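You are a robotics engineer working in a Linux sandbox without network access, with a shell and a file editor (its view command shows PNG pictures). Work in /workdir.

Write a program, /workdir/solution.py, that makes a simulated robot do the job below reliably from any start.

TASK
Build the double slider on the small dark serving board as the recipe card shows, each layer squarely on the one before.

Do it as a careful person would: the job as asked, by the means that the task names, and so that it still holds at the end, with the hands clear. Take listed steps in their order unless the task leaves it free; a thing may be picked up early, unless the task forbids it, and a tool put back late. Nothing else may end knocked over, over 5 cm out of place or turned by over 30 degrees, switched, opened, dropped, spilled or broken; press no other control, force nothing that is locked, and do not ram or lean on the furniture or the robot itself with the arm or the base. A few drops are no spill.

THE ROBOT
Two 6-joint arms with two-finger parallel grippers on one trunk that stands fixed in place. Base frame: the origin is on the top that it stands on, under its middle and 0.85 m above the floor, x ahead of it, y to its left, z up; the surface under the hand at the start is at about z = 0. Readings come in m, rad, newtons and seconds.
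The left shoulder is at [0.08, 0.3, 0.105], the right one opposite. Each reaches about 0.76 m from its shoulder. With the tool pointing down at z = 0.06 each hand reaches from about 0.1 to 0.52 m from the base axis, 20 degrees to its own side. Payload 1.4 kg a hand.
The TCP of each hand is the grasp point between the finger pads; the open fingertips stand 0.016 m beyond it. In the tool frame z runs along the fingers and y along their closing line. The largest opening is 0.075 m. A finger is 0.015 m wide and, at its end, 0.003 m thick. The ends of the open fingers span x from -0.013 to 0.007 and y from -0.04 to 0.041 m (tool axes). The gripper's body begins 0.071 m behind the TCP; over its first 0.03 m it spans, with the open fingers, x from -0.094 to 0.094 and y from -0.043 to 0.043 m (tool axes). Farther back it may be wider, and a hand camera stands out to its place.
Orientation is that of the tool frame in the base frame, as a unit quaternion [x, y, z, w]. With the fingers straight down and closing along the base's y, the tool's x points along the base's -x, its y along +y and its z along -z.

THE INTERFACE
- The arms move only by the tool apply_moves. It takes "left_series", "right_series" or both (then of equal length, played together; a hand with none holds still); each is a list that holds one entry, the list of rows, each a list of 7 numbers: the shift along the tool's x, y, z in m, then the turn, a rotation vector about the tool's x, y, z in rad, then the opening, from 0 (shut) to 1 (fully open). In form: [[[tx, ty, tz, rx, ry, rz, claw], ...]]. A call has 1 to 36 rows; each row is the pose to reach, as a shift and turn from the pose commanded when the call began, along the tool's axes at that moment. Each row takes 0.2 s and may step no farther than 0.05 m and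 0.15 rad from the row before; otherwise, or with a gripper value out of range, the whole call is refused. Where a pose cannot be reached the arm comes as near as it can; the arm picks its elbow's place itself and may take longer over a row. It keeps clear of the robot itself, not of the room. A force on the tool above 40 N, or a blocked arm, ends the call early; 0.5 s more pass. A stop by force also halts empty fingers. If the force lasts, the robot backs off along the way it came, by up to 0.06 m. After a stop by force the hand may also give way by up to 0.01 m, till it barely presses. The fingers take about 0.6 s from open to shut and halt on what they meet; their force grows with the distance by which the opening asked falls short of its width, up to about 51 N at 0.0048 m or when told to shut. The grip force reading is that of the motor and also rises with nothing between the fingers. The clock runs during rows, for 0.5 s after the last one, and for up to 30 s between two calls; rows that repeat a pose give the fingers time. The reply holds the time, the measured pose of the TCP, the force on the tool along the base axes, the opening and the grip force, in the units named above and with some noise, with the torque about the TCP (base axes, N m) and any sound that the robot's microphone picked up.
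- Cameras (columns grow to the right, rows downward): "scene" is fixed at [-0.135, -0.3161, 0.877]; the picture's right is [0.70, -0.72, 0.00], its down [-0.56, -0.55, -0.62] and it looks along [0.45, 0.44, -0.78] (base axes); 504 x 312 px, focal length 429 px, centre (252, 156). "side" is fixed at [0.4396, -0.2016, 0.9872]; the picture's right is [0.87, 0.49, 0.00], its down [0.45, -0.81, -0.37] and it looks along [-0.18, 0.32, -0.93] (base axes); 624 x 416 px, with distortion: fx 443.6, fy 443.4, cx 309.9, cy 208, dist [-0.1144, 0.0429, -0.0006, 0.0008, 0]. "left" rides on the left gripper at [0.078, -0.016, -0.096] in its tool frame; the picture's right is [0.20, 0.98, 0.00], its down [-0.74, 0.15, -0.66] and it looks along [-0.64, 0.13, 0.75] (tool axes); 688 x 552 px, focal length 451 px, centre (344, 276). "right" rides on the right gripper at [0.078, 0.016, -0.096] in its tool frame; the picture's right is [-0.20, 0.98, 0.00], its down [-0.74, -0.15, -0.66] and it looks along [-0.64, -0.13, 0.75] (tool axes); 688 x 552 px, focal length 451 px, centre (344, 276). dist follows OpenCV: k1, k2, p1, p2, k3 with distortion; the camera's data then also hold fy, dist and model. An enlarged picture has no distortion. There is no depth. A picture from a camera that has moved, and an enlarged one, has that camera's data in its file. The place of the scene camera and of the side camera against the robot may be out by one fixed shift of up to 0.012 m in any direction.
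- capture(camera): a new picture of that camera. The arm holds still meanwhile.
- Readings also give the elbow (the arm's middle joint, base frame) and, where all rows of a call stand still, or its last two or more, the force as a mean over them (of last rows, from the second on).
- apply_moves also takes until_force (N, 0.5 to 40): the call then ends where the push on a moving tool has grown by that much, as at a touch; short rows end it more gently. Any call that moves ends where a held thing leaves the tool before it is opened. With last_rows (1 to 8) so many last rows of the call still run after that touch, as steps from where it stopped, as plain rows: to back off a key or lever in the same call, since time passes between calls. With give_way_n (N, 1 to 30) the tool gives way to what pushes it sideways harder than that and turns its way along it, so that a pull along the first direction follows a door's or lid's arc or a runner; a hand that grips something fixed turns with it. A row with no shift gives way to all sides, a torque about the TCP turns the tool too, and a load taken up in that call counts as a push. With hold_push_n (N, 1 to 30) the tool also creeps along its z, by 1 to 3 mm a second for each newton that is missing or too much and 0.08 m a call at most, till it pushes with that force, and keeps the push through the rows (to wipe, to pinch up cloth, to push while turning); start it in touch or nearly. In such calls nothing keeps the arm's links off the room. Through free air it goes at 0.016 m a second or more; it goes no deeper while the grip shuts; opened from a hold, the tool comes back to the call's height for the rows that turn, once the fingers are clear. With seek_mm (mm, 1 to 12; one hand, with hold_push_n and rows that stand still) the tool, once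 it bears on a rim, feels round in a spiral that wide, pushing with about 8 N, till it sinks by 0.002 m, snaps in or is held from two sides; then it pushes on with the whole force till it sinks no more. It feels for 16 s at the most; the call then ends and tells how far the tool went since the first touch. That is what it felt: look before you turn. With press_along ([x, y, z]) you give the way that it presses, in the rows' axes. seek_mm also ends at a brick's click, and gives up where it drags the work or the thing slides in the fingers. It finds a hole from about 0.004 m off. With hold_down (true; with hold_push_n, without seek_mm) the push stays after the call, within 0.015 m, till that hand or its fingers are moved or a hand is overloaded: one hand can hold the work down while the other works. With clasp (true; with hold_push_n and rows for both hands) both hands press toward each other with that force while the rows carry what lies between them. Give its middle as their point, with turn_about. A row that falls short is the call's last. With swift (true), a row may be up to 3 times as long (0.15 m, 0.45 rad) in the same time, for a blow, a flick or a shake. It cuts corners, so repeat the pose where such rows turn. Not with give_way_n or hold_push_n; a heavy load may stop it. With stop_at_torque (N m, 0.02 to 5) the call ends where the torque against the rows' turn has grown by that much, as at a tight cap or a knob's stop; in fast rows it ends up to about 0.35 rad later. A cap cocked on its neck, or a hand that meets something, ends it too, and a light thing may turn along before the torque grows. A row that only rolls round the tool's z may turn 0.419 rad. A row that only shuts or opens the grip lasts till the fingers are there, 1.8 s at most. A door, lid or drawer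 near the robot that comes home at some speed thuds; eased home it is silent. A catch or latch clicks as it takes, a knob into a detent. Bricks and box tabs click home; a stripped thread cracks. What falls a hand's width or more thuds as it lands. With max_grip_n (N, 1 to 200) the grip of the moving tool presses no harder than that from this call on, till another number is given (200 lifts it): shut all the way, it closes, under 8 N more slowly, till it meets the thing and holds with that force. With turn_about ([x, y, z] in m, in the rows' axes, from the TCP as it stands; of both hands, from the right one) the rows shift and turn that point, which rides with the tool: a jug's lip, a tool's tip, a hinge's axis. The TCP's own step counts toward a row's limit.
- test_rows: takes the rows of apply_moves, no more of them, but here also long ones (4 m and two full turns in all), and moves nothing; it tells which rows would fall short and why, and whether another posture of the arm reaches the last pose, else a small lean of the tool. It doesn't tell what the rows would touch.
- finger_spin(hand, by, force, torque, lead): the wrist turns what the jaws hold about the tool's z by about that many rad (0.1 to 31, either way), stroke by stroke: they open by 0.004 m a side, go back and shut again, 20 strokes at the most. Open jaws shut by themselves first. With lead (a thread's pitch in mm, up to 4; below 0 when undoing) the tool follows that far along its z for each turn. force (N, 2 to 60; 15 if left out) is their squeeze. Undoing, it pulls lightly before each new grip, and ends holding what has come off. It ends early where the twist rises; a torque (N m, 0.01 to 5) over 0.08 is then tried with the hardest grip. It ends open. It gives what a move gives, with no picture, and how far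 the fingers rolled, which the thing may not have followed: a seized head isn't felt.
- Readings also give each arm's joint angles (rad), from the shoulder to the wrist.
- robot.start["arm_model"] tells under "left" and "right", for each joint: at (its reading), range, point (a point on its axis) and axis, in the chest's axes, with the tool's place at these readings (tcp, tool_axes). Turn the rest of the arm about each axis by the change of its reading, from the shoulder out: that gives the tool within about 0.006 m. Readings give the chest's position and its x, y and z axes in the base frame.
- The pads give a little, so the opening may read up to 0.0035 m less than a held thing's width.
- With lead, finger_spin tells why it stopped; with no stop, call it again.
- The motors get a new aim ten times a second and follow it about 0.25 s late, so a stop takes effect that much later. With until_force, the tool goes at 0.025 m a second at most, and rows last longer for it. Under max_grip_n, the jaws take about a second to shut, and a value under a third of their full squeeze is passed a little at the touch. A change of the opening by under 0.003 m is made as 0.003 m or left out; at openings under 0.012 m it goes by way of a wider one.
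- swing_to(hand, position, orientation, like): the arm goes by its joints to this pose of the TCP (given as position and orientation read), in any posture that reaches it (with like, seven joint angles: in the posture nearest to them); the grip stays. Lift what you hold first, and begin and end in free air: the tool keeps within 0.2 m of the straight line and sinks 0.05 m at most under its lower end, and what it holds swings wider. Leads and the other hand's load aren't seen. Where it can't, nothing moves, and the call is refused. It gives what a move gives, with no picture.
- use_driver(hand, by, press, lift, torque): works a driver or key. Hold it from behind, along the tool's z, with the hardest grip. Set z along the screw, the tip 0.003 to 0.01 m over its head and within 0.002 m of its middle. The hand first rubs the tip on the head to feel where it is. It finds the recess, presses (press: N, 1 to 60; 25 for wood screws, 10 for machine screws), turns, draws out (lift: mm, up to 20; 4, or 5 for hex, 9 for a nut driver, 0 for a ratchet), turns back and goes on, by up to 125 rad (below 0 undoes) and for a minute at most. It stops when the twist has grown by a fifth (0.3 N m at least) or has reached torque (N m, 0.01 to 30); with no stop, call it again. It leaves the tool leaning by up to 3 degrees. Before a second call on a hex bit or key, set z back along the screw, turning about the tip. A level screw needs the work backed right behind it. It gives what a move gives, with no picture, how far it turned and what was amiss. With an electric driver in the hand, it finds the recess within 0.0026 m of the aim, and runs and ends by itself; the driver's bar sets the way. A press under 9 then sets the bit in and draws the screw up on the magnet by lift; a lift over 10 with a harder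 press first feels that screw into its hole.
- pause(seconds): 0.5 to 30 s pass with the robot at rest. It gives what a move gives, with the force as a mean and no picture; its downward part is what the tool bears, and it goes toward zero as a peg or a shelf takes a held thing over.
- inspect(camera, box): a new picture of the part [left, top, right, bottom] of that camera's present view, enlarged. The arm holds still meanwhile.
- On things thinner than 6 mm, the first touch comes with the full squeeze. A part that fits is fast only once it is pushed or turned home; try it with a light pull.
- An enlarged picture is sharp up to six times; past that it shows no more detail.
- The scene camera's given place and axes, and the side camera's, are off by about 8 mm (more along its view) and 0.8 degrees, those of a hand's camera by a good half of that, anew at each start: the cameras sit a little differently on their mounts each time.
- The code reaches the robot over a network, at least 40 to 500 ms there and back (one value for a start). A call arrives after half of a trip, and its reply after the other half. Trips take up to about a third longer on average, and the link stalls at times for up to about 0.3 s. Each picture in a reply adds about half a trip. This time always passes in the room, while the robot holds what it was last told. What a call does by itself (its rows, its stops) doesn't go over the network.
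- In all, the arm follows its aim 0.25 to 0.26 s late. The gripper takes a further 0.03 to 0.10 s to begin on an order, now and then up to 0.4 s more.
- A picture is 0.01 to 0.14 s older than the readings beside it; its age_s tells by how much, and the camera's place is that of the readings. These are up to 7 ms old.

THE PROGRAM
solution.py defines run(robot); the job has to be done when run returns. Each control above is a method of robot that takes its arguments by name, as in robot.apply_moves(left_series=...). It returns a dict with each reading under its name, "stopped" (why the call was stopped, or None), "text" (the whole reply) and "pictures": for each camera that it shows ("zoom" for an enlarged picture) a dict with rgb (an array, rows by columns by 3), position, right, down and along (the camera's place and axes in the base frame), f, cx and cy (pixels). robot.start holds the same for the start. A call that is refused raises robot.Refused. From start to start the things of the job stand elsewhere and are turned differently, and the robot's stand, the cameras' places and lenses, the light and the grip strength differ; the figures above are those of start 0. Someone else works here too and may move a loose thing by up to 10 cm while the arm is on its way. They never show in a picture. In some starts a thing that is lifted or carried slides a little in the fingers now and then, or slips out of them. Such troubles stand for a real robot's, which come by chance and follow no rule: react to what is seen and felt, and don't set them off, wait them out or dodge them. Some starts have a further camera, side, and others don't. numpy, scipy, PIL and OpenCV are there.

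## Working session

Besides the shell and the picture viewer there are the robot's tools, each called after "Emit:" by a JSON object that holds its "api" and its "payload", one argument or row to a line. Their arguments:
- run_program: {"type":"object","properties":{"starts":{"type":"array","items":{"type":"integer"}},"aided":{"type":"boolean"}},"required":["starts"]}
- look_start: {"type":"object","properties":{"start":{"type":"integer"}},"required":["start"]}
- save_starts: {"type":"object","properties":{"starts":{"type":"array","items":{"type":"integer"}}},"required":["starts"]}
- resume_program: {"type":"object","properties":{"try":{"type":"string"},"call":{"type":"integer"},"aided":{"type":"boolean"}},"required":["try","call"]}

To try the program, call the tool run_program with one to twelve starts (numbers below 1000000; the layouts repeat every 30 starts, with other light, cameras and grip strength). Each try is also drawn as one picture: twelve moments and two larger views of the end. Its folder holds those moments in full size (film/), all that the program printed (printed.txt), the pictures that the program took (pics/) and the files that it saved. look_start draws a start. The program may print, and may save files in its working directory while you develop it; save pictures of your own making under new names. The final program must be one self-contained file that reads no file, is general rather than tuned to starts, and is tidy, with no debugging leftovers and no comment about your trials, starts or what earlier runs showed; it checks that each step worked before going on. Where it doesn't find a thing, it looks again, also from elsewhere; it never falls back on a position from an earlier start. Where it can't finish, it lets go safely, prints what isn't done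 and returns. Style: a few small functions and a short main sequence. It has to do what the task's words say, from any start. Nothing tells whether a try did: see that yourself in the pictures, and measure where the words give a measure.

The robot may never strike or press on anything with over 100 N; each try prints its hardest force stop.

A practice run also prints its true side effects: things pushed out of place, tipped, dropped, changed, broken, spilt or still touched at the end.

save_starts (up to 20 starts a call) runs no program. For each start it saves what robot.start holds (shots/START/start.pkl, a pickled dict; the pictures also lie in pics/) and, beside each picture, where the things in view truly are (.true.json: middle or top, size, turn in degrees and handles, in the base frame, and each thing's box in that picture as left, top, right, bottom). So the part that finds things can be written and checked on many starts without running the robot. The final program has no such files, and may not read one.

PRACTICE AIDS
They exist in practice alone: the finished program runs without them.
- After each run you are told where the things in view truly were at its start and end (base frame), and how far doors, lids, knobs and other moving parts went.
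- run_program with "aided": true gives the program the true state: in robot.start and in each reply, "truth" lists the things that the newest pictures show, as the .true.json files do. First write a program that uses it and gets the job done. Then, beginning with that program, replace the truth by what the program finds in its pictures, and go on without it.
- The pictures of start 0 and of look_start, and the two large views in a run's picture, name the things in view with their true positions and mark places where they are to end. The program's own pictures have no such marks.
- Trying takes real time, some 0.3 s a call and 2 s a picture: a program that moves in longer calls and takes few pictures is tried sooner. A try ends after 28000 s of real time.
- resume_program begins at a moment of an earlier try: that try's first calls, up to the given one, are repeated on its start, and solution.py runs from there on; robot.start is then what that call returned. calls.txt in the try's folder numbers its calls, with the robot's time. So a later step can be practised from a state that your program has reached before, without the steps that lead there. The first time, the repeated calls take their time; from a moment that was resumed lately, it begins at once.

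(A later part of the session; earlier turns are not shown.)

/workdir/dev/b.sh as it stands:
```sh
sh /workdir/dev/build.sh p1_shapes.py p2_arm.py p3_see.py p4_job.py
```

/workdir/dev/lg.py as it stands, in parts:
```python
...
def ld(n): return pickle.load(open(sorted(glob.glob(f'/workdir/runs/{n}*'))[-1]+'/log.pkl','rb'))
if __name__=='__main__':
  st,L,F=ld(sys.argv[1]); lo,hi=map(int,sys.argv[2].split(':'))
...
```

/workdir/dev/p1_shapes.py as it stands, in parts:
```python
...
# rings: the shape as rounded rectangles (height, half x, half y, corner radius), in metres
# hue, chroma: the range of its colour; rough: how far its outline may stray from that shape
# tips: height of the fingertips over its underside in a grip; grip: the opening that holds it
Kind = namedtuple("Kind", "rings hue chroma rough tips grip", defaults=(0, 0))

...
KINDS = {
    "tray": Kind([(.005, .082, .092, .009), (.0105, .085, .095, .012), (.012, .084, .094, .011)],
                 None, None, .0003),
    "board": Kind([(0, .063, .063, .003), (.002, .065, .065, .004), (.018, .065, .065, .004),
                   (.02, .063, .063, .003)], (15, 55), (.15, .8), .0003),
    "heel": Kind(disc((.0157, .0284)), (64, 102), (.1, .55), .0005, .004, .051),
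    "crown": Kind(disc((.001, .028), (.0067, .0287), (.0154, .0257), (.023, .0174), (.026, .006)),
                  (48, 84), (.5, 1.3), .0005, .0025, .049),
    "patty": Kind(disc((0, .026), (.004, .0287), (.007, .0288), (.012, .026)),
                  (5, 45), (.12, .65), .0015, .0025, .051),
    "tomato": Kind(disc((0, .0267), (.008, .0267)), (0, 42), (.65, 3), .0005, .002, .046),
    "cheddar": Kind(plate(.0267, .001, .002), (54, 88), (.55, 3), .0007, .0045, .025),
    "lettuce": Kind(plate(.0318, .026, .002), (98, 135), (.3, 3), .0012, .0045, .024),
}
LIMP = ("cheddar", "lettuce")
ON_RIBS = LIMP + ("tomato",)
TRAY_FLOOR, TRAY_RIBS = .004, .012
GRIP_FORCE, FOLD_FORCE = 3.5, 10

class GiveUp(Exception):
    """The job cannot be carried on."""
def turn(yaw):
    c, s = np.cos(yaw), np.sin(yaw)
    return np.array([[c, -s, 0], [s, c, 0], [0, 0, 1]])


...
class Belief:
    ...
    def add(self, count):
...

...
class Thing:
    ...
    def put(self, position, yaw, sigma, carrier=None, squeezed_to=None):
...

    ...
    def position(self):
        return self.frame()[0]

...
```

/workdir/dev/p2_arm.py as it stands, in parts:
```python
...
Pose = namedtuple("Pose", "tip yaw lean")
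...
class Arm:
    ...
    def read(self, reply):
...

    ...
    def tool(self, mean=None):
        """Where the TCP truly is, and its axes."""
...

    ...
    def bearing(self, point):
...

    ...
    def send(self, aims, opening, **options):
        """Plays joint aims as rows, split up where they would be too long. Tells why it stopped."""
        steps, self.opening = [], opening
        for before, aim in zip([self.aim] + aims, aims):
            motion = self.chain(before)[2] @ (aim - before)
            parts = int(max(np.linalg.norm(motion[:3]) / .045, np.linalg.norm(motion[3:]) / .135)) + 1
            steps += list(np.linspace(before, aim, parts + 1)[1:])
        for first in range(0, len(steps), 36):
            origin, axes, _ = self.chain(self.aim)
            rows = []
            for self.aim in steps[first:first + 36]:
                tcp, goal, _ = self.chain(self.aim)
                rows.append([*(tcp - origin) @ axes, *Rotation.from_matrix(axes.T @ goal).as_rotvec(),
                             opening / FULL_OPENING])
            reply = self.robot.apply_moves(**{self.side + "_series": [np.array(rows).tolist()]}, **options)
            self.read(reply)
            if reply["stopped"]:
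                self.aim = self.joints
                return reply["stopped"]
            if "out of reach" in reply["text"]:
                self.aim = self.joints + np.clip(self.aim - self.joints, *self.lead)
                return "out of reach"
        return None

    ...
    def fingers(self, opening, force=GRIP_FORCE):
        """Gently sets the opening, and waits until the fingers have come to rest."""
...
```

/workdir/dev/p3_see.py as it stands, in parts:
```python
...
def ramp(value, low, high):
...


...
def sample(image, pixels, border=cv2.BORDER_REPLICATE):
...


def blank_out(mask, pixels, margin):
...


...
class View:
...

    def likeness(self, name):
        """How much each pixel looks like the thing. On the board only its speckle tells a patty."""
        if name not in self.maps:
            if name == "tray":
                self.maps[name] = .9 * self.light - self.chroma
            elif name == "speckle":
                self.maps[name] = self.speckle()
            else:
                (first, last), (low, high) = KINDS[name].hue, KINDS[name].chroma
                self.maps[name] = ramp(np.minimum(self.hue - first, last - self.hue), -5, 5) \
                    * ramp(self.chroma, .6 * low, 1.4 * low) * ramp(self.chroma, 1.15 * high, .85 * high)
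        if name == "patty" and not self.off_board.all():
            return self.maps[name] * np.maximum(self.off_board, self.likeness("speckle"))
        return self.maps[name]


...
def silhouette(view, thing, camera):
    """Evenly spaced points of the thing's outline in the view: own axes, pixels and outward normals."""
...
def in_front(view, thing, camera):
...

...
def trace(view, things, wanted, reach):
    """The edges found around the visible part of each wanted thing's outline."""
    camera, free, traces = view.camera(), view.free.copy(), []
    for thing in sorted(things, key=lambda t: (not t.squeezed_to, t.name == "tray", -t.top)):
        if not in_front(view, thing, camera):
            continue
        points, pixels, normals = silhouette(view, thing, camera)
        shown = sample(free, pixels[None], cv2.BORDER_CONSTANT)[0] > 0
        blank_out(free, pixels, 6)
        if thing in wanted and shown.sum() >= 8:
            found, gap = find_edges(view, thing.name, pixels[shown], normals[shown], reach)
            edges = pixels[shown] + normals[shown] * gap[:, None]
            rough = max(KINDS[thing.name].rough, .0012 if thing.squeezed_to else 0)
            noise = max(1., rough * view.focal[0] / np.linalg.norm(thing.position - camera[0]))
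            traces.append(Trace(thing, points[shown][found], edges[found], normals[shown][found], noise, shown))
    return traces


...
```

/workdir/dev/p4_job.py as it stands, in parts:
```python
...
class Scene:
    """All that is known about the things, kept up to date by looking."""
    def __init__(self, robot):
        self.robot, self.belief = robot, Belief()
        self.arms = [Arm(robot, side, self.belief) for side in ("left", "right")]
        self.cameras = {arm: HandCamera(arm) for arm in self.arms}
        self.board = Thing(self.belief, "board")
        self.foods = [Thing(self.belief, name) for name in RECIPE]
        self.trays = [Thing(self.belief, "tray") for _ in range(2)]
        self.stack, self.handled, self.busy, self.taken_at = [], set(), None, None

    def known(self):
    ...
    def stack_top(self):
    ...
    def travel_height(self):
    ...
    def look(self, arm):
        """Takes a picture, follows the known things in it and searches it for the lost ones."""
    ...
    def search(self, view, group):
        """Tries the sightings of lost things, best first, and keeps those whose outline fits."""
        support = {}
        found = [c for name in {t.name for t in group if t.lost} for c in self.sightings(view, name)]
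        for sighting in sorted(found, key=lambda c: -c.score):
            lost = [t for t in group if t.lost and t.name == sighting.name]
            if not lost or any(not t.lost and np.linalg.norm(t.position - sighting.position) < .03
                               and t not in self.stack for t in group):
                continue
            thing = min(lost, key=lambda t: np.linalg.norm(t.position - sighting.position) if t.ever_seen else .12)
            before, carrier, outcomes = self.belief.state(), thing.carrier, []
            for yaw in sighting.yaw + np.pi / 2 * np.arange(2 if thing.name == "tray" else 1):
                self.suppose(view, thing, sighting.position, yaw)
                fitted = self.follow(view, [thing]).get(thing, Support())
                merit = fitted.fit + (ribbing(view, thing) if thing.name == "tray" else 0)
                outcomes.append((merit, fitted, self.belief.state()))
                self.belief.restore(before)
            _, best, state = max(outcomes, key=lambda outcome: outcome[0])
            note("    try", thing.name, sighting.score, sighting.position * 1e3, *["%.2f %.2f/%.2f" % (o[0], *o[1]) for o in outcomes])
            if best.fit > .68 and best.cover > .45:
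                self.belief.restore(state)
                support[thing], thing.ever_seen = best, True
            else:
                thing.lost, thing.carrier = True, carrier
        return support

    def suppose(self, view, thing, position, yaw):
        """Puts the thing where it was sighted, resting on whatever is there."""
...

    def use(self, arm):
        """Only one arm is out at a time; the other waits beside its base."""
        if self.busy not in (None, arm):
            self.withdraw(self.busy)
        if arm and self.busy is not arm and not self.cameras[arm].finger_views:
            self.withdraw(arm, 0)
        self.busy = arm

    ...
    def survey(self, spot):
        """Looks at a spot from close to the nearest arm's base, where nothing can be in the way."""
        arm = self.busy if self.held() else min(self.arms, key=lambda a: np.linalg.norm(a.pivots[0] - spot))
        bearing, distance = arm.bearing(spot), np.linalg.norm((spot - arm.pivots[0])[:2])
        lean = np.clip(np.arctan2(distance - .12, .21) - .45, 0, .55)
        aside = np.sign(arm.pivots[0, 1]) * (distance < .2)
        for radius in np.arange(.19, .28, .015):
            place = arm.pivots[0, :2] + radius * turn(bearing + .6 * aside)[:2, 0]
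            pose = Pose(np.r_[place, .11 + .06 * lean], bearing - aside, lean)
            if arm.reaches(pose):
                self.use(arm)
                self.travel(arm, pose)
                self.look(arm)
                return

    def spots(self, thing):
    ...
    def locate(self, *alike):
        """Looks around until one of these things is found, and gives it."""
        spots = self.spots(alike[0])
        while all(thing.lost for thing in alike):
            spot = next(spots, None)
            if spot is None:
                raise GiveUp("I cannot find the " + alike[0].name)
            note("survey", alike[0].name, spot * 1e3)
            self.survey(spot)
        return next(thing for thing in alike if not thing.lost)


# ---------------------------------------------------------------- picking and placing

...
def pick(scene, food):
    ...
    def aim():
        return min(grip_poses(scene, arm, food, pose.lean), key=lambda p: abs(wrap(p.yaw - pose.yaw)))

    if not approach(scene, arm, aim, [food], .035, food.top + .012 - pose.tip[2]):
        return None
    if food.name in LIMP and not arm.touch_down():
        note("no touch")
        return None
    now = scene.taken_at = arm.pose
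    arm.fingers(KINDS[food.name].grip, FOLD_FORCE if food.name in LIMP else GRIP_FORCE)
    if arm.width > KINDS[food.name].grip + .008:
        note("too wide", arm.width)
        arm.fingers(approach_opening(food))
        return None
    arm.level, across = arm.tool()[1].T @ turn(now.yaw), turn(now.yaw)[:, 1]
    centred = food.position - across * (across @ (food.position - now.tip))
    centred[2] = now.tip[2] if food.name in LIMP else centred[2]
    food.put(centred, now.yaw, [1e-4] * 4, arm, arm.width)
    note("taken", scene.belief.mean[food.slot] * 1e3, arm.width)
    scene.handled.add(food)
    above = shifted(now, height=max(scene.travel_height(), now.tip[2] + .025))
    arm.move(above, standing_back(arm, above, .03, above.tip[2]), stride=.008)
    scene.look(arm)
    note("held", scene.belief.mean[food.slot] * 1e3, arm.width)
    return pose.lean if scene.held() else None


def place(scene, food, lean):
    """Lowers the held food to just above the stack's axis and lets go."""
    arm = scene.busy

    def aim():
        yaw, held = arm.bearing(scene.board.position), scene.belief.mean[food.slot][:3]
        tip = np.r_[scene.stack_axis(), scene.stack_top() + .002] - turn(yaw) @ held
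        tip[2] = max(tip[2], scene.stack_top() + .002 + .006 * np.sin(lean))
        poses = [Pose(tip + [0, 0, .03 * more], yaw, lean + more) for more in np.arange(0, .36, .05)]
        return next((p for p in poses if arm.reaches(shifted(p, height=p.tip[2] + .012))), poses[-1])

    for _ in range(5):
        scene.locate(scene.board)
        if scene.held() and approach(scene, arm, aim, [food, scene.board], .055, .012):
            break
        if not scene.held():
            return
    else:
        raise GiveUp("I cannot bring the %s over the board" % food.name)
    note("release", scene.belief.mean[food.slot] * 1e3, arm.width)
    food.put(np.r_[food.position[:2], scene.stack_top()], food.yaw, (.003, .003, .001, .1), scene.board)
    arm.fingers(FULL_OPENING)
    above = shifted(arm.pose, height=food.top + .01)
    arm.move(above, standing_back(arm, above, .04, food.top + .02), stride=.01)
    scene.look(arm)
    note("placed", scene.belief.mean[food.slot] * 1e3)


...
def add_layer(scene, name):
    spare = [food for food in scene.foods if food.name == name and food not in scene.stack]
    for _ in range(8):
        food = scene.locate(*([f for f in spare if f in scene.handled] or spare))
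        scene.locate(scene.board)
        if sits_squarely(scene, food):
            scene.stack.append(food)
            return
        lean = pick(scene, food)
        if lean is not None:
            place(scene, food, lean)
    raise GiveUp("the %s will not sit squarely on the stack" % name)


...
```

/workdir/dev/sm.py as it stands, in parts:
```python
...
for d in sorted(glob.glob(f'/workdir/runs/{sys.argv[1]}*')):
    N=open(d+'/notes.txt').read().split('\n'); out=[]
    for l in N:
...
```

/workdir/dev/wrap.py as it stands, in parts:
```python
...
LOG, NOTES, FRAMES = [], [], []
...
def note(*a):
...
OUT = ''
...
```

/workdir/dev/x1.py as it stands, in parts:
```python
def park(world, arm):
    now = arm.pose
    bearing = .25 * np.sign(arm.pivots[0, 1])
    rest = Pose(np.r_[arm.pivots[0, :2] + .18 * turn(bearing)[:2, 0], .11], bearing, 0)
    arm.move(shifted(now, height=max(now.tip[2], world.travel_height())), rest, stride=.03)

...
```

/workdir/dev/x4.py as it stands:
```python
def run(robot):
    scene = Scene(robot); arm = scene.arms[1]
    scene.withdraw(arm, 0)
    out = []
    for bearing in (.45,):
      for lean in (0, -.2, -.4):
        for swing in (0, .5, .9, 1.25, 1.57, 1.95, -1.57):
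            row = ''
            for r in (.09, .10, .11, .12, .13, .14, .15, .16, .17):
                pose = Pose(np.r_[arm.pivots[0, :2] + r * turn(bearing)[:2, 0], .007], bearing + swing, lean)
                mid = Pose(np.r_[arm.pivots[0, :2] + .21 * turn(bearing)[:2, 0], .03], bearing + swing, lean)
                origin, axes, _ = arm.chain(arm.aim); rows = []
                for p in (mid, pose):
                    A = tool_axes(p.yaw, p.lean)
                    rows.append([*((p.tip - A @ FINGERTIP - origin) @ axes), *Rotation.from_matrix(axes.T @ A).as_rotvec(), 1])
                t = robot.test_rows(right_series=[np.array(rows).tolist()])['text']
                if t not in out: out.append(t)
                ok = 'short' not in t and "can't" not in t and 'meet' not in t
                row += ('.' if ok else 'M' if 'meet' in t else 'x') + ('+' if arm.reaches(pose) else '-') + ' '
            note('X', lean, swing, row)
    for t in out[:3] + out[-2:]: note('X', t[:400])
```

View /workdir/dev/m.png

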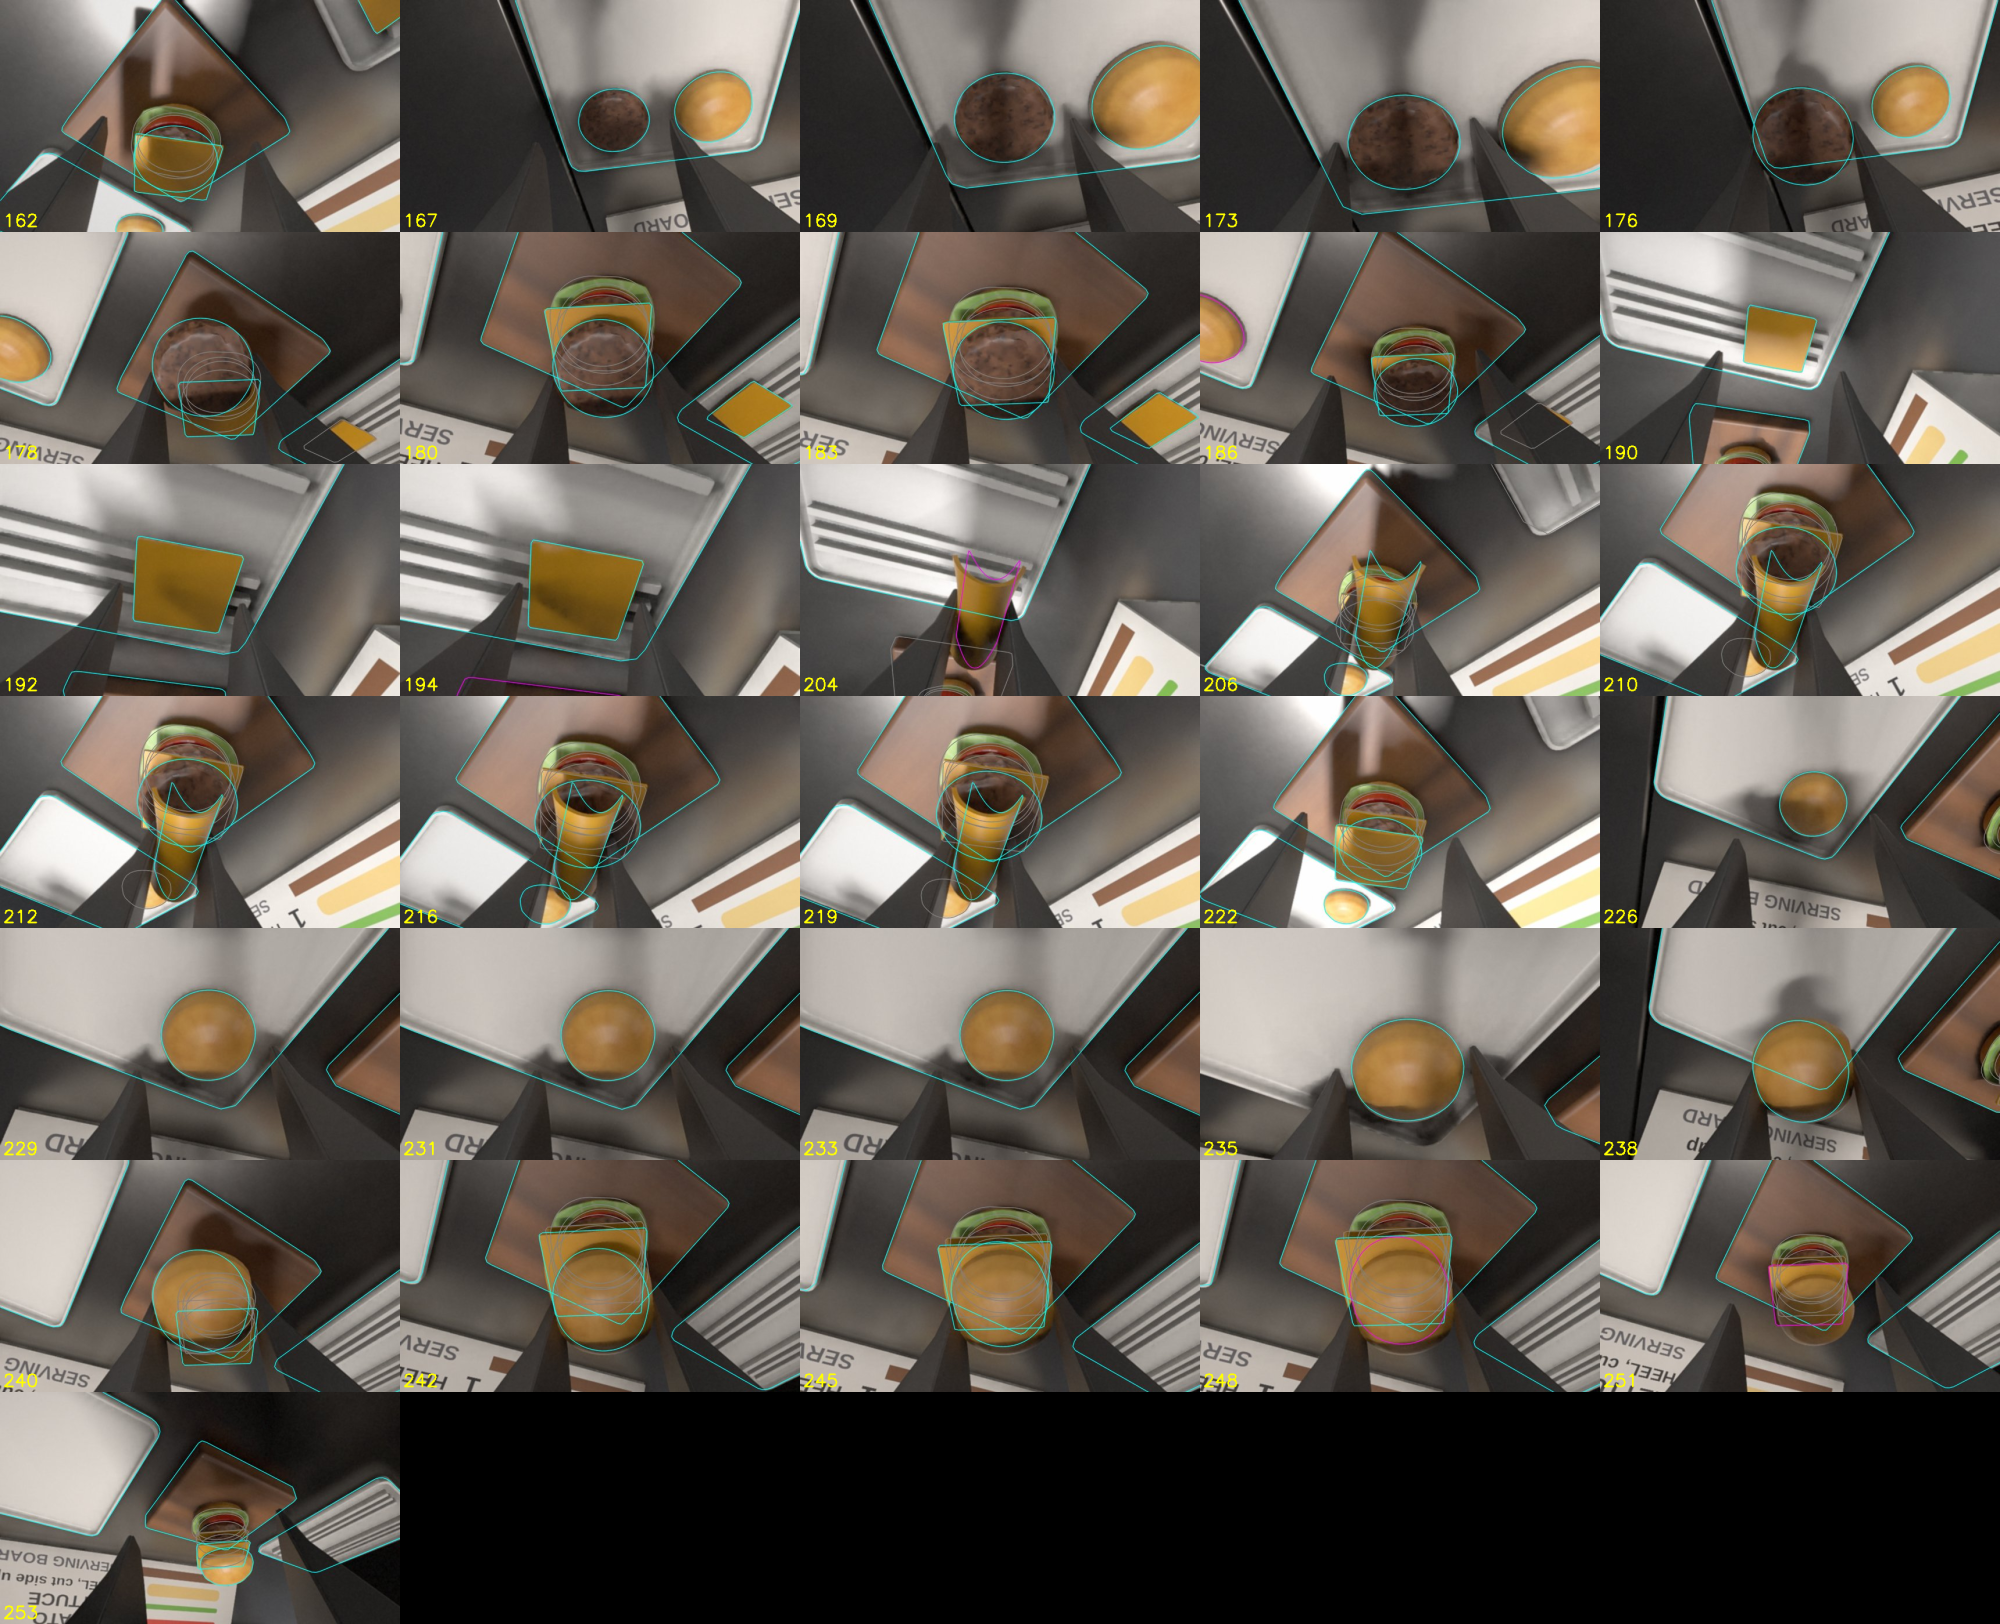

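```bash
cd /workdir/dev && python3 - <<'E'
def sub(f, *pairs):
    p=open(f).read()
    for a,b in zip(pairs[::2],pairs[1::2]):
        assert p.count(a)==1,(f,a,p.count(a))
        p=p.replace(a,b)
    open(f,'w').write(p)
open('ed.py','w').write('''def sub(f, *pairs):
    p=open(f).read()
    for a,b in zip(pairs[::2],pairs[1::2]):
        assert p.count(a)==1,(f,a,p.count(a))
        p=p.replace(a,b)
    open(f,'w').write(p)
''')
sub('p1_shapes.py',
'# hue, chroma: the range of its colour; rough: how far its outline may stray from that shape',
'# colours: ranges of hue and chroma; rough: how far its outline may stray from that shape',
'"rings hue chroma rough tips grip"','"rings colours rough tips grip"',
'None, None, .0003),','[], .0003),',
'(15, 55), (.15, .8)','[(15, 55, .15, .8)]',
'(64, 102), (.1, .55)','[(64, 102, .1, .55)]',
'(48, 84), (.5, 1.3)','[(48, 84, .5, 1.3)]',
'(5, 45), (.12, .65)','[(5, 45, .12, .65)]',
'(0, 42), (.65, 3)','[(0, 42, .65, 3), (-20, 8, .3, 3)]',
'(54, 88), (.55, 3)','[(54, 88, .55, 3)]',
'(98, 135), (.3, 3)','[(98, 135, .3, 3)]',
'ON_RIBS = LIMP + ("tomato",)\n','ON_RIBS = LIMP + ("tomato",)\nLOOKS_LIKE = {"crown": "cheddar", "cheddar": "cheddar"}\n',
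)
sub('p3_see.py',
'''                (first, last), (low, high) = KINDS[name].hue, KINDS[name].chroma
                self.maps[name] = ramp(np.minimum(self.hue - first, last - self.hue), -5, 5) \\
                    * ramp(self.chroma, .6 * low, 1.4 * low) * ramp(self.chroma, 1.15 * high, .85 * high)
''','''                self.maps[name] = np.max([self.within(*colour) for colour in KINDS[name].colours], axis=0)
''',
'''    def likeness(self, name):''','''    def within(self, first, last, low, high):
        return ramp(np.minimum(self.hue - first, last - self.hue), -5, 5) \\
            * ramp(self.chroma, .6 * low, 1.4 * low) * ramp(self.chroma, 1.15 * high, .85 * high)

    def likeness(self, name):''',
'''    for thing in sorted(things, key=lambda t: (not t.squeezed_to, t.name == "tray", -t.top)):
        if not in_front(view, thing, camera):
            continue
        points, pixels, normals = silhouette(view, thing, camera)
        shown = sample(free, pixels[None], cv2.BORDER_CONSTANT)[0] > 0
''','''    outlines = {thing: silhouette(view, thing, camera) for thing in things if in_front(view, thing, camera)}
    for thing in sorted(outlines, key=lambda t: (not t.squeezed_to, t.name == "tray", -t.top)):
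        (points, pixels, normals), clear = outlines[thing], free.copy()
        for other in outlines:
            if other is not thing and other.name == LOOKS_LIKE.get(thing.name):
                blank_out(clear, outlines[other][1], 6)
        shown = sample(clear, pixels[None], cv2.BORDER_CONSTANT)[0] > 0
''')
sub('p4_job.py',
'''        self.stack, self.handled, self.busy, self.taken_at = [], set(), None, None
''','''        self.stack, self.handled, self.glimpses, self.busy, self.taken_at = [], set(), {}, None, None
''',
'''                thing.lost, thing.carrier = True, carrier
''','''                thing.lost, thing.carrier = True, carrier
                if sighting.score > .5:
                    self.glimpses[thing.name] = sighting.position
''',
'''        aside = np.sign(arm.pivots[0, 1]) * (distance < .2)
        for radius in np.arange(.19, .28, .015):
            place = arm.pivots[0, :2] + radius * turn(bearing + .6 * aside)[:2, 0]
            pose = Pose(np.r_[place, .11 + .06 * lean], bearing - aside, lean)
''','''        swings = [0] if lean else [0, -.4, .4, -.8, .8, -1.2, 1.2]
        for radius, swing in product(np.arange(min(distance, .19), .28, .015), swings):
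            place = arm.pivots[0, :2] + radius * turn(bearing)[:2, 0]
            pose = Pose(np.r_[place, max(.11 + .06 * lean, self.travel_height())], bearing + swing, lean)
''',
'''            spot = next(spots, None)
            if spot is None:
                raise GiveUp("I cannot find the " + alike[0].name)
            note("survey", alike[0].name, spot * 1e3)
            self.survey(spot)
''','''            spot = next(spots, None)
            if spot is None:
                raise GiveUp("I cannot find the " + name)
            note("survey", name, spot * 1e3)
            self.survey(spot)
            if name in self.glimpses and all(thing.lost for thing in alike):
                note("survey glimpse", self.glimpses[name] * 1e3)
                self.survey(self.glimpses.pop(name))
''',
'''        spots = self.spots(alike[0])
''','''        name, spots = alike[0].name, self.spots(alike[0])
''',
'''    arm.level, across = arm.tool()[1].T @ turn(now.yaw), turn(now.yaw)[:, 1]
    centred = food.position - across * (across @ (food.position - now.tip))
    centred[2] = now.tip[2] if food.name in LIMP else centred[2]
    food.put(centred, now.yaw, [1e-4] * 4, arm, arm.width)
    note("taken", scene.belief.mean[food.slot] * 1e3, arm.width)
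    scene.handled.add(food)
''','''    scene.grasp(arm, food)
''',
'''    now = scene.taken_at = arm.pose
''','''    now = arm.pose
''',
'''    note("release", scene.belief.mean[food.slot] * 1e3, arm.width)
    food.put(np.r_[food.position[:2], scene.stack_top()], food.yaw, (.003, .003, .001, .1), scene.board)
''','''    scene.release(food)
''',
'''    def use(self, arm):''','''    def grasp(self, arm, food):
        """From now on the food rides with the hand. Closing has drawn it to the middle of the fingers."""
        now = self.taken_at = arm.pose
        arm.level = arm.tool()[1].T @ turn(now.yaw)
        self.gripped = (food.position - now.tip) @ turn(now.yaw) * [1, 0, food.name not in LIMP]
        food.put(now.tip + turn(now.yaw) @ self.gripped, now.yaw, [1e-4] * 4, arm, arm.width)
        self.handled.add(food)
        note("taken", self.belief.mean[food.slot] * 1e3, arm.width, self.foods.index(food))

    def offset_in_hand(self, food):
        """Where the food is from the fingertips. A small seeming slip is only its bulging in the grip."""
        slip = self.belief.mean[food.slot][:3] - self.gripped
        return self.gripped + slip * ramp(np.linalg.norm(slip), .003, .006)

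    def release(self, food):
        note("release", self.belief.mean[food.slot] * 1e3, self.busy.width, self.foods.index(food))
        food.put(np.r_[food.position[:2], self.stack_top()], food.yaw, (.003, .003, .001, .1), self.board)

    def use(self, arm):''',
'''arm.bearing(scene.board.position), scene.belief.mean[food.slot][:3]''','''arm.bearing(scene.board.position), scene.offset_in_hand(food)''',
'''            scene.stack.append(food)
''','''            scene.stack.append(food)
            note("stacked", scene.foods.index(food))
''',
'''self.busy, self.taken_at = [], set(), {}, None, None''','''self.busy = [], set(), {}, None
        self.taken_at = self.gripped = None''',
)
E
cat > rp.py <<'E'
"""perception replay with grips: rp.py RUN last [first printed]"""
import sys,os,shutil,glob
from lg import *
src=''.join(open(f).read() for f in('p1_shapes.py','p2_arm.py','p3_see.py','p4_job.py','wrap.py'))
exec(src)
def replay(run,last,out='/workdir/runs/rp/'):
    global OUT
    st,L,F=ld(run); OUT=out; shutil.rmtree(out,ignore_errors=True); os.makedirs(out); LOG.clear(); NOTES.clear()
    ev=[l.split() for l in open(sorted(glob.glob(f'/workdir/runs/{run}*'))[-1]+'/notes.txt')]
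    ev=[w for w in ev if len(w)>1 and w[1] in('taken','release','stacked')]
    class R:
        start=st
        def capture(s,camera): return LOG[-1][2]
    sc=Scene(R())
    for n,k,r in L[:last]:
        LOG.append((n,k,r))
        if n=='apply_moves': sc.busy=sc.arms['right_series' in k]; sc.busy.read(r)
        elif n=='capture' and k['camera'] in('left','right'): sc.look(sc.arms[k['camera']=='right'])
        for w in ev:
            if int(w[0])==len(LOG):
                f=sc.foods[int(w[-1])]
                if w[1]=='taken': sc.grasp(sc.busy,f)
                elif w[1]=='release': sc.release(f)
                else: sc.stack.append(f); note('stacked',f.name,f.lost,sc.belief.mean[f.slot]*1e3)
    return sc
if __name__=='__main__':
    sc=replay(sys.argv[1],int(sys.argv[2])); print('\n'.join(l for l in NOTES if int(l.split()[0])>=int((sys.argv+[0])[3]) and 'fill 0' != l[-6:]))
E
sh b.sh
```

```text
(no output)
```

Emit:
{"api": "run_program", "payload": {
  "starts": [6,2,8,9,10,11]
}}

```text
start 6: the program ran to its end; ended at 672 s after 344 calls; force stops 0; side effects: none; picture: runs/025_start6/film.png
truly, at the start (base frame, m): slider heel middle [0.174, -0.169, 0.012]; lettuce leaf middle [0.255, 0.215, 0.013], its own corners [[0.231, 0.24, 0.013], [0.231, 0.189, 0.013], [0.279, 0.191, 0.013], [0.279, 0.239, 0.013]], 100% lying open; tomato slice middle [0.165, 0.214, 0.017]; slider patty middle [0.183, -0.249, 0.011]; slider patty middle [0.274, -0.235, 0.01]; cheddar slice middle [0.166, 0.134, 0.013], its own corners [[0.139, 0.16, 0.013], [0.14, 0.107, 0.013], [0.193, 0.107, 0.013], [0.192, 0.161, 0.013]], 100% lying open; cheddar slice middle [0.256, 0.135, 0.013], its own corners [[0.228, 0.159, 0.013], [0.232, 0.106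, 0.013], [0.285, 0.11, 0.013], [0.281, 0.164, 0.013]], 100% lying open; slider crown middle [0.264, -0.16, 0.015]; serving board middle [0.164, -0.015, 0.01], turned -177.0 degrees; bun tray middle [0.223, -0.203, 0.006], turned -84.0 degrees; garnish tray middle [0.211, 0.174, 0.006], turned -90.0 degrees; recipe card middle [0.548, 0.002, 0.133], turned -72.0 degrees
truly, at the end (base frame, m): slider heel middle [0.15, -0.019, 0.029]; lettuce leaf middle [0.162, -0.011, 0.033], its own corners [[0.179, 0.018, 0.024], [0.133, 0.007, 0.041], [0.145, -0.039, 0.04], [0.189, -0.028, 0.024]], 100% lying open; tomato slice middle [0.174, -0.013, 0.035]; slider patty middle [0.182, -0.01, 0.061]; slider patty middle [0.177, -0.011, 0.046]; cheddar slice middle [0.181, -0.012, 0.053], its own corners [[0.15, 0.005, 0.064], [0.166, -0.045, 0.063], [0.211, -0.03, 0.04], [0.195, 0.021, 0.042]], 100% lying open; cheddar slice middle [0.183, -0.011, 0.069], its own corners [[0.152, 0.006, 0.08], [0.169, -0.044, 0.079], [0.214, -0.029, 0.055], [0.198, 0.022, 0.058]], 100% lying open; slider crown middle [0.181, -0.013, 0.083]; serving board middle [0.164, -0.015, 0.01], turned -177.0 degrees; bun tray middle [0.223, -0.203, 0.006], turned -84.0 degrees; garnish tray middle [0.213, 0.188, 0.006], turned -93.0 degrees; recipe card middle [0.548, 0.002, 0.133], turned -72.0 degrees

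start 2: the program ran to its end; ended at 202 s after 101 calls; force stops 0; side effects: slider leaf is still touched; picture: runs/025_start2/film.png
truly, at the start (base frame, m): slider heel middle [0.418, -0.369, 0.012]; lettuce leaf middle [0.2, -0.036, 0.013], its own corners [[0.165, -0.034, 0.013], [0.199, -0.071, 0.013], [0.233, -0.038, 0.013], [0.201, -0.002, 0.013]], 100% lying open; tomato slice middle [0.133, -0.096, 0.017]; slider patty middle [0.479, -0.421, 0.011]; slider patty middle [0.537, -0.351, 0.01]; cheddar slice middle [0.187, -0.156, 0.013], its own corners [[0.15, -0.154, 0.013], [0.185, -0.193, 0.013], [0.225, -0.157, 0.013], [0.189, -0.118, 0.013]], 100% lying open; cheddar slice middle [0.254, -0.095, 0.013], its own corners [[0.216, -0.096, 0.013], [0.255, -0.132, 0.013], [0.291, -0.094, 0.013], [0.253, -0.057, 0.013]], 100% lying open; slider crown middle [0.479, -0.301, 0.015]; serving board middle [0.334, -0.26, 0.01], turned -45.0 degrees; bun tray middle [0.478, -0.361, 0.006], turned -42.0 degrees; recipe card middle [0.58, -0.063, 0.133], turned -53.0 degrees; garnish tray middle [0.193, -0.096, 0.006], turned -48.0 degrees
truly, at the end (base frame, m): slider heel middle [0.332, -0.26, 0.028]; lettuce leaf middle [0.271, -0.345, 0.125], its own corners [[0.298, -0.337, 0.111], [0.249, -0.328, 0.122], [0.243, -0.352, 0.129], [0.287, -0.36, 0.11]], 55% lying open; tomato slice middle [0.133, -0.096, 0.017]; slider patty middle [0.479, -0.421, 0.011]; slider patty middle [0.537, -0.351, 0.01]; cheddar slice middle [0.187, -0.156, 0.013], its own corners [[0.15, -0.154, 0.013], [0.185, -0.193, 0.013], [0.225, -0.157, 0.013], [0.189, -0.118, 0.013]], 100% lying open; cheddar slice middle [0.254, -0.095, 0.013], its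 own corners [[0.216, -0.096, 0.013], [0.255, -0.132, 0.013], [0.292, -0.094, 0.013], [0.253, -0.057, 0.013]], 100% lying open; slider crown middle [0.479, -0.301, 0.015]; serving board middle [0.334, -0.26, 0.01], turned -45.0 degrees; bun tray middle [0.478, -0.361, 0.006], turned -42.0 degrees; garnish tray middle [0.194, -0.096, 0.006], turned -48.0 degrees; recipe card middle [0.58, -0.063, 0.133], turned -53.0 degrees
Not done: I cannot find the lettuce. Still to be stacked: lettuce, tomato, patty, cheddar, patty, cheddar, crown.

start 8: the program ran to its end; ended at 526 s after 309 calls; force stops 0; side effects: none; picture: runs/025_start8/film.png
truly, at the start (base frame, m): slider heel middle [0.268, -0.206, 0.012]; lettuce leaf middle [0.279, 0.188, 0.013], its own corners [[0.253, 0.213, 0.013], [0.256, 0.162, 0.013], [0.304, 0.166, 0.013], [0.301, 0.214, 0.013]], 100% lying open; tomato slice middle [0.189, 0.184, 0.017]; slider patty middle [0.264, -0.286, 0.011]; slider patty middle [0.356, -0.288, 0.01]; cheddar slice middle [0.193, 0.104, 0.013], its own corners [[0.166, 0.129, 0.013], [0.168, 0.076, 0.013], [0.221, 0.079, 0.013], [0.219, 0.132, 0.013]], 100% lying open; cheddar slice middle [0.283, 0.109, 0.013], its own corners [[0.254, 0.132, 0.013], [0.26, 0.079, 0.013], [0.313, 0.085, 0.013], [0.307, 0.139, 0.013]], 100% lying open; slider crown middle [0.358, -0.212, 0.015]; serving board middle [0.338, -0.054, 0.01], turned -3.0 degrees; bun tray middle [0.311, -0.248, 0.006], turned -93.0 degrees; garnish tray middle [0.236, 0.146, 0.006], turned -87.0 degrees; recipe card middle [0.574, 0.014, 0.133], turned -104.0 degrees
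truly, at the end (base frame, m): slider heel middle [0.337, -0.055, 0.027]; lettuce leaf middle [0.337, -0.055, 0.036], its own corners [[0.302, -0.051, 0.036], [0.335, -0.09, 0.036], [0.371, -0.058, 0.035], [0.34, -0.021, 0.036]], 100% lying open; tomato slice middle [0.337, -0.054, 0.041]; slider patty middle [0.34, -0.057, 0.053]; slider patty middle [0.338, -0.054, 0.067]; cheddar slice middle [0.341, -0.056, 0.075], its own corners [[0.303, -0.052, 0.075], [0.337, -0.093, 0.074], [0.378, -0.06, 0.074], [0.344, -0.018, 0.074]], 100% lying open; cheddar slice middle [0.338, -0.055, 0.06], its own corners [[0.301, -0.052, 0.059], [0.335, -0.092, 0.059], [0.376, -0.058, 0.059], [0.342, -0.017, 0.058]], 100% lying open; slider crown middle [0.34, -0.052, 0.087]; serving board middle [0.338, -0.054, 0.01], turned -3.0 degrees; bun tray middle [0.311, -0.249, 0.006], turned -94.0 degrees; garnish tray middle [0.239, 0.147, 0.006], turned -87.0 degrees; recipe card middle [0.574, 0.014, 0.133], turned -104.0 degrees

start 9: the program ran to its end; ended at 353 s after 215 calls; force stops 0; side effects: none; picture: runs/025_start9/film.png
truly, at the start (base frame, m): slider heel middle [0.26, -0.115, 0.012]; lettuce leaf middle [0.238, 0.129, 0.013], its own corners [[0.217, 0.157, 0.013], [0.211, 0.107, 0.013], [0.258, 0.102, 0.013], [0.265, 0.15, 0.013]], 100% lying open; tomato slice middle [0.149, 0.141, 0.017]; slider patty middle [0.264, -0.195, 0.011]; slider patty middle [0.355, -0.187, 0.01]; cheddar slice middle [0.139, 0.061, 0.013], its own corners [[0.116, 0.091, 0.013], [0.109, 0.038, 0.013], [0.162, 0.031, 0.013], [0.168, 0.084, 0.013]], 100% lying open; cheddar slice middle [0.228, 0.05, 0.013], its own corners [[0.203, 0.078, 0.013],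 [0.2, 0.025, 0.013], [0.253, 0.021, 0.013], [0.256, 0.075, 0.013]], 100% lying open; slider crown middle [0.35, -0.112, 0.015]; serving board middle [0.377, 0.026, 0.01], turned 3.0 degrees; bun tray middle [0.307, -0.152, 0.006], turned -88.0 degrees; garnish tray middle [0.188, 0.095, 0.006], turned -97.0 degrees; recipe card middle [0.604, 0.055, 0.133], turned -91.0 degrees
truly, at the end (base frame, m): slider heel middle [0.379, 0.026, 0.028]; lettuce leaf middle [0.206, 0.133, 0.015], its own corners [[0.19, 0.163, 0.016], [0.176, 0.116, 0.01], [0.223, 0.108, 0.012], [0.234, 0.147, 0.013]], 98% lying open; tomato slice middle [0.146, 0.142, 0.017]; slider patty middle [0.264, -0.195, 0.011]; slider patty middle [0.355, -0.187, 0.01]; cheddar slice middle [0.136, 0.065, 0.013], its own corners [[0.114, 0.095, 0.013], [0.105, 0.043, 0.013], [0.158, 0.034, 0.013], [0.166, 0.087, 0.013]], 100% lying open; cheddar slice middle [0.219, 0.041, 0.013], its own corners [[0.199, 0.073, 0.013], [0.187, 0.022, 0.012], [0.239, 0.009, 0.01], [0.251, 0.061, 0.013]], 100% lying open; slider crown middle [0.35, -0.112, 0.015]; serving board middle [0.377, 0.026, 0.01], turned 3.0 degrees; bun tray middle [0.307, -0.152, 0.006], turned -88.0 degrees; garnish tray middle [0.187, 0.097, 0.006], turned -99.0 degrees; recipe card middle [0.604, 0.055, 0.133], turned -91.0 degrees
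Not done: the lettuce will not sit squarely on the stack. Still to be stacked: lettuce, tomato, patty, cheddar, patty, cheddar, crown.

start 10: the program ran to its end; ended at 476 s after 241 calls; force stops 0; side effects: none; picture: runs/025_start10/film.png
truly, at the start (base frame, m): slider heel middle [0.216, -0.166, 0.012]; lettuce leaf middle [0.314, 0.224, 0.013], its own corners [[0.29, 0.25, 0.013], [0.289, 0.2, 0.013], [0.337, 0.2, 0.013], [0.338, 0.248, 0.013]], 100% lying open; tomato slice middle [0.224, 0.227, 0.017]; slider patty middle [0.215, -0.246, 0.011]; slider patty middle [0.307, -0.244, 0.01]; cheddar slice middle [0.222, 0.147, 0.013], its own corners [[0.196, 0.174, 0.013], [0.195, 0.121, 0.013], [0.248, 0.119, 0.013], [0.249, 0.173, 0.013]], 100% lying open; cheddar slice middle [0.312, 0.144, 0.013], its own corners [[0.284, 0.17, 0.013], [0.287, 0.117, 0.013], [0.34, 0.119, 0.013], [0.337, 0.172, 0.013]], 100% lying open; slider crown middle [0.307, -0.168, 0.015]; serving board middle [0.287, -0.019, 0.01], turned 16.0 degrees; bun tray middle [0.26, -0.206, 0.006], turned -91.0 degrees; garnish tray middle [0.268, 0.186, 0.006], turned -92.0 degrees; recipe card middle [0.496, -0.018, 0.133], turned -86.0 degrees
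truly, at the end (base frame, m): slider heel middle [0.29, -0.017, 0.027]; lettuce leaf middle [0.288, -0.017, 0.036], its own corners [[0.253, -0.012, 0.035], [0.284, -0.052, 0.035], [0.321, -0.023, 0.036], [0.292, 0.016, 0.036]], 100% lying open; tomato slice middle [0.29, -0.017, 0.041]; slider patty middle [0.29, -0.021, 0.068]; slider patty middle [0.29, -0.017, 0.052]; cheddar slice middle [0.291, -0.02, 0.075], its own corners [[0.254, -0.015, 0.075], [0.286, -0.057, 0.074], [0.328, -0.025, 0.074], [0.296, 0.017, 0.075]], 100% lying open; cheddar slice middle [0.291, -0.019, 0.06], its own corners [[0.254, -0.014, 0.059], [0.286, -0.056, 0.058], [0.328, -0.024, 0.059], [0.296, 0.018, 0.06]], 100% lying open; slider crown middle [0.288, -0.019, 0.087]; serving board middle [0.287, -0.019, 0.01], turned 16.0 degrees; bun tray middle [0.26, -0.206, 0.006], turned -91.0 degrees; garnish tray middle [0.27, 0.186, 0.006], turned -91.0 degrees; recipe card middle [0.496, -0.018, 0.133], turned -86.0 degrees

start 11: the program ran to its end; ended at 405 s after 262 calls; force stops 0; side effects: none; picture: runs/025_start11/film.png
truly, at the start (base frame, m): slider heel middle [0.272, -0.217, 0.012]; lettuce leaf middle [0.329, 0.209, 0.013], its own corners [[0.297, 0.224, 0.013], [0.314, 0.177, 0.013], [0.359, 0.194, 0.013], [0.343, 0.239, 0.013]], 100% lying open; tomato slice middle [0.244, 0.179, 0.017]; slider patty middle [0.269, -0.297, 0.011]; slider patty middle [0.36, -0.298, 0.01]; cheddar slice middle [0.271, 0.103, 0.013], its own corners [[0.237, 0.119, 0.013], [0.255, 0.069, 0.013], [0.305, 0.087, 0.013], [0.287, 0.137, 0.013]], 100% lying open; cheddar slice middle [0.356, 0.133, 0.013], its own corners [[0.321, 0.147, 0.013], [0.342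, 0.099, 0.013], [0.391, 0.119, 0.013], [0.369, 0.169, 0.013]], 100% lying open; slider crown middle [0.362, -0.222, 0.015]; serving board middle [0.317, -0.085, 0.01], turned 88.0 degrees; bun tray middle [0.315, -0.259, 0.006], turned -93.0 degrees; garnish tray middle [0.3, 0.156, 0.006], turned -71.0 degrees; recipe card middle [0.62, -0.006, 0.133], turned -103.0 degrees
truly, at the end (base frame, m): slider heel middle [0.315, -0.085, 0.027]; lettuce leaf middle [0.316, -0.087, 0.036], its own corners [[0.282, -0.08, 0.036], [0.311, -0.121, 0.035], [0.349, -0.093, 0.035], [0.321, -0.053, 0.036]], 100% lying open; tomato slice middle [0.316, -0.086, 0.041]; slider patty middle [0.318, -0.085, 0.053]; slider patty middle [0.316, -0.082, 0.067]; cheddar slice middle [0.316, -0.085, 0.06], its own corners [[0.28, -0.079, 0.059], [0.31, -0.122, 0.059], [0.354, -0.092, 0.059], [0.323, -0.048, 0.059]], 100% lying open; cheddar slice middle [0.316, -0.087, 0.075], its own corners [[0.279, -0.081, 0.075], [0.31, -0.124, 0.074], [0.353, -0.093, 0.075], [0.321, -0.049, 0.075]], 100% lying open; slider crown middle [0.315, -0.085, 0.087]; serving board middle [0.317, -0.085, 0.01], turned 88.0 degrees; bun tray middle [0.315, -0.259, 0.006], turned -93.0 degrees; garnish tray middle [0.3, 0.156, 0.006], turned -70.0 degrees
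```

```bash
cd /workdir/dev; python3 sm.py 025 | cut -c1-330
```

```text
025_start10 Shee Sboa 
  9 hee r0.00/0.0 m d T-1,0,-5 H-2,-0,-5 m m d R-3,0,-4 P1,1,20 Slet 
  42 let l0.00/-1.3 m m d T0,-0,-0 H0,-0,0 m d R0,0,0 P1,1,35 
  72 tom l0.00/0.4 m d T-0,-0,-2 H0,0,-2 m d R4,1,-3 P4,1,38 
  98 pat r0.00/-0.0 m m d T0,0,-2 H-2,0,-2 m d R-2,1,-0 P2,0,46 
  122 che l0.00/-1.0 m d T2,0,0 H2,0,0 m d R2,0,0 P4,-1,60 
  152 pat r0.00/0.7 m d T1,-0,-1 H-2,0,-2 m m d R-1,0,-0 P2,0,61 
  175 che l0.00/-0.8 m m d T0,0,0 H0,0,0 m d d R0,0,0 P3,-1,75 
  215 cro r0.00/0.1 m d T1,-0,-2 H-0,0,-3 m d R-2,0,-3 P1,-0,77
025_start11 Shee 
  5 hee r0.00/0.1 m d T1,-0,-2 H-2,-0,-2 m d R-2,0,-2 P-2,-0,20 Slet 
  33 let l0.00/-0.9 m d T0,0,0 H0,0,0 m m d d R0,0,0 P-0,-2,35 
  71 tom l0.15/0.8 m m m d T1,0,-1 H0,-0,-1 m m m d d R0,-0,-1 P-0,-2,37 
  113 pat r0.00/-0.0 m d T-0,0,-2 H-1,-0,-2 m d R-2,-0,-0 P-1,-0,46 
  138 che l0.00/-0.5 m d T-0,-0,-0 H-0,0,0 m m d d R-0,0,0 P-0,-0,59 
  177 pat r0.00/-0.0 m m m m d T1,-0,-2 H-2,0,-2 m d R-2,0,0 P-2,1,61 
  205 che l0.00/-0.7 m d T-1,-0,-0 H-1,-0,0 m d R-1,0,0 P-0,-2,74 
  237 cro r0.00/0.3 m d T0,-0,-1 H-1,0,-1 m d R-4,0,-2 P-2,-1,77
025_start2 Shee 
  5 hee r0.00/0.0 m m d T1,0,-3 H-0,0,-3 m d R-0,0,-2 P-1,-1,20 Slet 
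  38 let r0.00/1.2 m d T-0,0,0 H-0,-0,-0 58:GONE-let <58 approach broken at a distance> Slet Slet Slet Slet Slet Slet Slet Slet Slet Slet Slet Slet Slet Slet Slet Slet Slet
025_start6 Shee 
  5 hee r0.00/0.5 m m d T1,0,-4 H-1,-0,-3 m d R-1,-0,-3 P-0,-0,20 Slet 
  33 let l0.00/0.3 m m d 
  54 let l0.00/0.4 m d <74 too wide 0.0341> 
  75 let l0.00/0.4 78:GONE-che m d <95 too wide 0.0356> 
  96 let l0.00/0.4 m m d <116 too wide 0.0357> 
  117 let l0.00/0.4 m d <136 too wide 0.0356> 
  137 let l0.00/0.4 140:GONE-che 140:GONE-let m d T0,-0,-0 H0,0,0 152:GONE-let <152 approach broken at a distance> Slet Slet 
  158 let l0.00/-0.7 m d T2,0,0 H2,-0,0 m m d R2,-0,-0 P-3,2,35 
  184 tom l0.00/-0.9 m d T0,-0,-1 H0,0,-1 m d R1,1,-1 P1,-1,38 
  207 pat r0.00/0.0 m d T-1,0,-2 H-4,0,-3 m m d R-4,0,-1 P2,-1,46 
  234 che l0.00/-0.6 m m d T-0,-0,0 H-0,-0,0 m d R-0,-0,0 P1,-1,59 
  263 pat r0.00/-0.9 m d T0,0,-1 H-3,-0,-2 m m d R0,-0,-2 P2,1,61 
  291 che l0.00/-1.0 m m d T-0,-0,-0 H-0,-0,0 m d R-0,-0,0 P4,1,73 
  322 cro r0.00/0.1 m d T-0,0,-2 H-2,0,-3 m d R-1,1,-2 P2,-4,74
025_start8 Shee Sboa 
  9 hee r0.00/0.1 m d T3,0,-4 H1,-0,-4 m d R1,-0,-3 P-2,-2,20 Slet 
  41 let l0.00/-1.0 m m d T1,-0,-0 H1,0,0 m m d R1,-0,0 P-0,-2,35 
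  74 tom l0.10/0.7 m m d T-0,0,-2 H-1,0,-2 m m m m d d m d d R5,1,-5 P-1,-0,37 
  132 pat r0.00/-0.0 m d T-1,-0,-2 H-2,-0,-2 m m d R-4,-0,1 P1,-2,46 
  162 che l0.00/-0.8 m m m d T0,0,0 H0,-0,0 193:GONE-cro m d R0,0,0 P0,-1,59 
  199 pat r0.00/-0.0 m d T-1,-0,-2 H-3,-0,-2 m d R-3,-0,-0 P-1,-2,61 
  225 che l0.00/-0.6 m d {240 stopped in row 1 (left hand): the held} T0,0,-0 H0,-0,0 m m 256:GONE-cro d R0,-0,0 P2,-1,74 Scro 
  262 cro r0.05/0.3 m m m d d T-5,-0,-3 H-3,0,-3 m m d d R-4,0,-3 P2,2,77
025_start9 Shee Sboa 
  11 hee r0.05/0.0 m d T2,0,-4 H0,0,-4 m m m m d d R-0,0,-2 P1,-1,20 
  51 let l0.00/0.6 m d 
  72 let l0.00/0.6 m d 
  91 let l0.00/0.6 m d <112 too wide 0.0351> 
  113 let l0.00/0.6 116:GONE-che m d <134 too wide 0.0353> 
  135 let l0.00/0.6 m m d <161 too wide 0.0355> 
  162 let l0.00/0.6 165:GONE-che 165:GONE-let m d T-0,-0,0 H-0,0,-0 180:GONE-let <180 approach broken at a distance> Slet 
  182 let l0.00/-0.4 m d T5,0,0 197:GONE-let H5,0,0 Slet 
  199 let l0.00/0.7 m d <213 too wide 0.0338>
```

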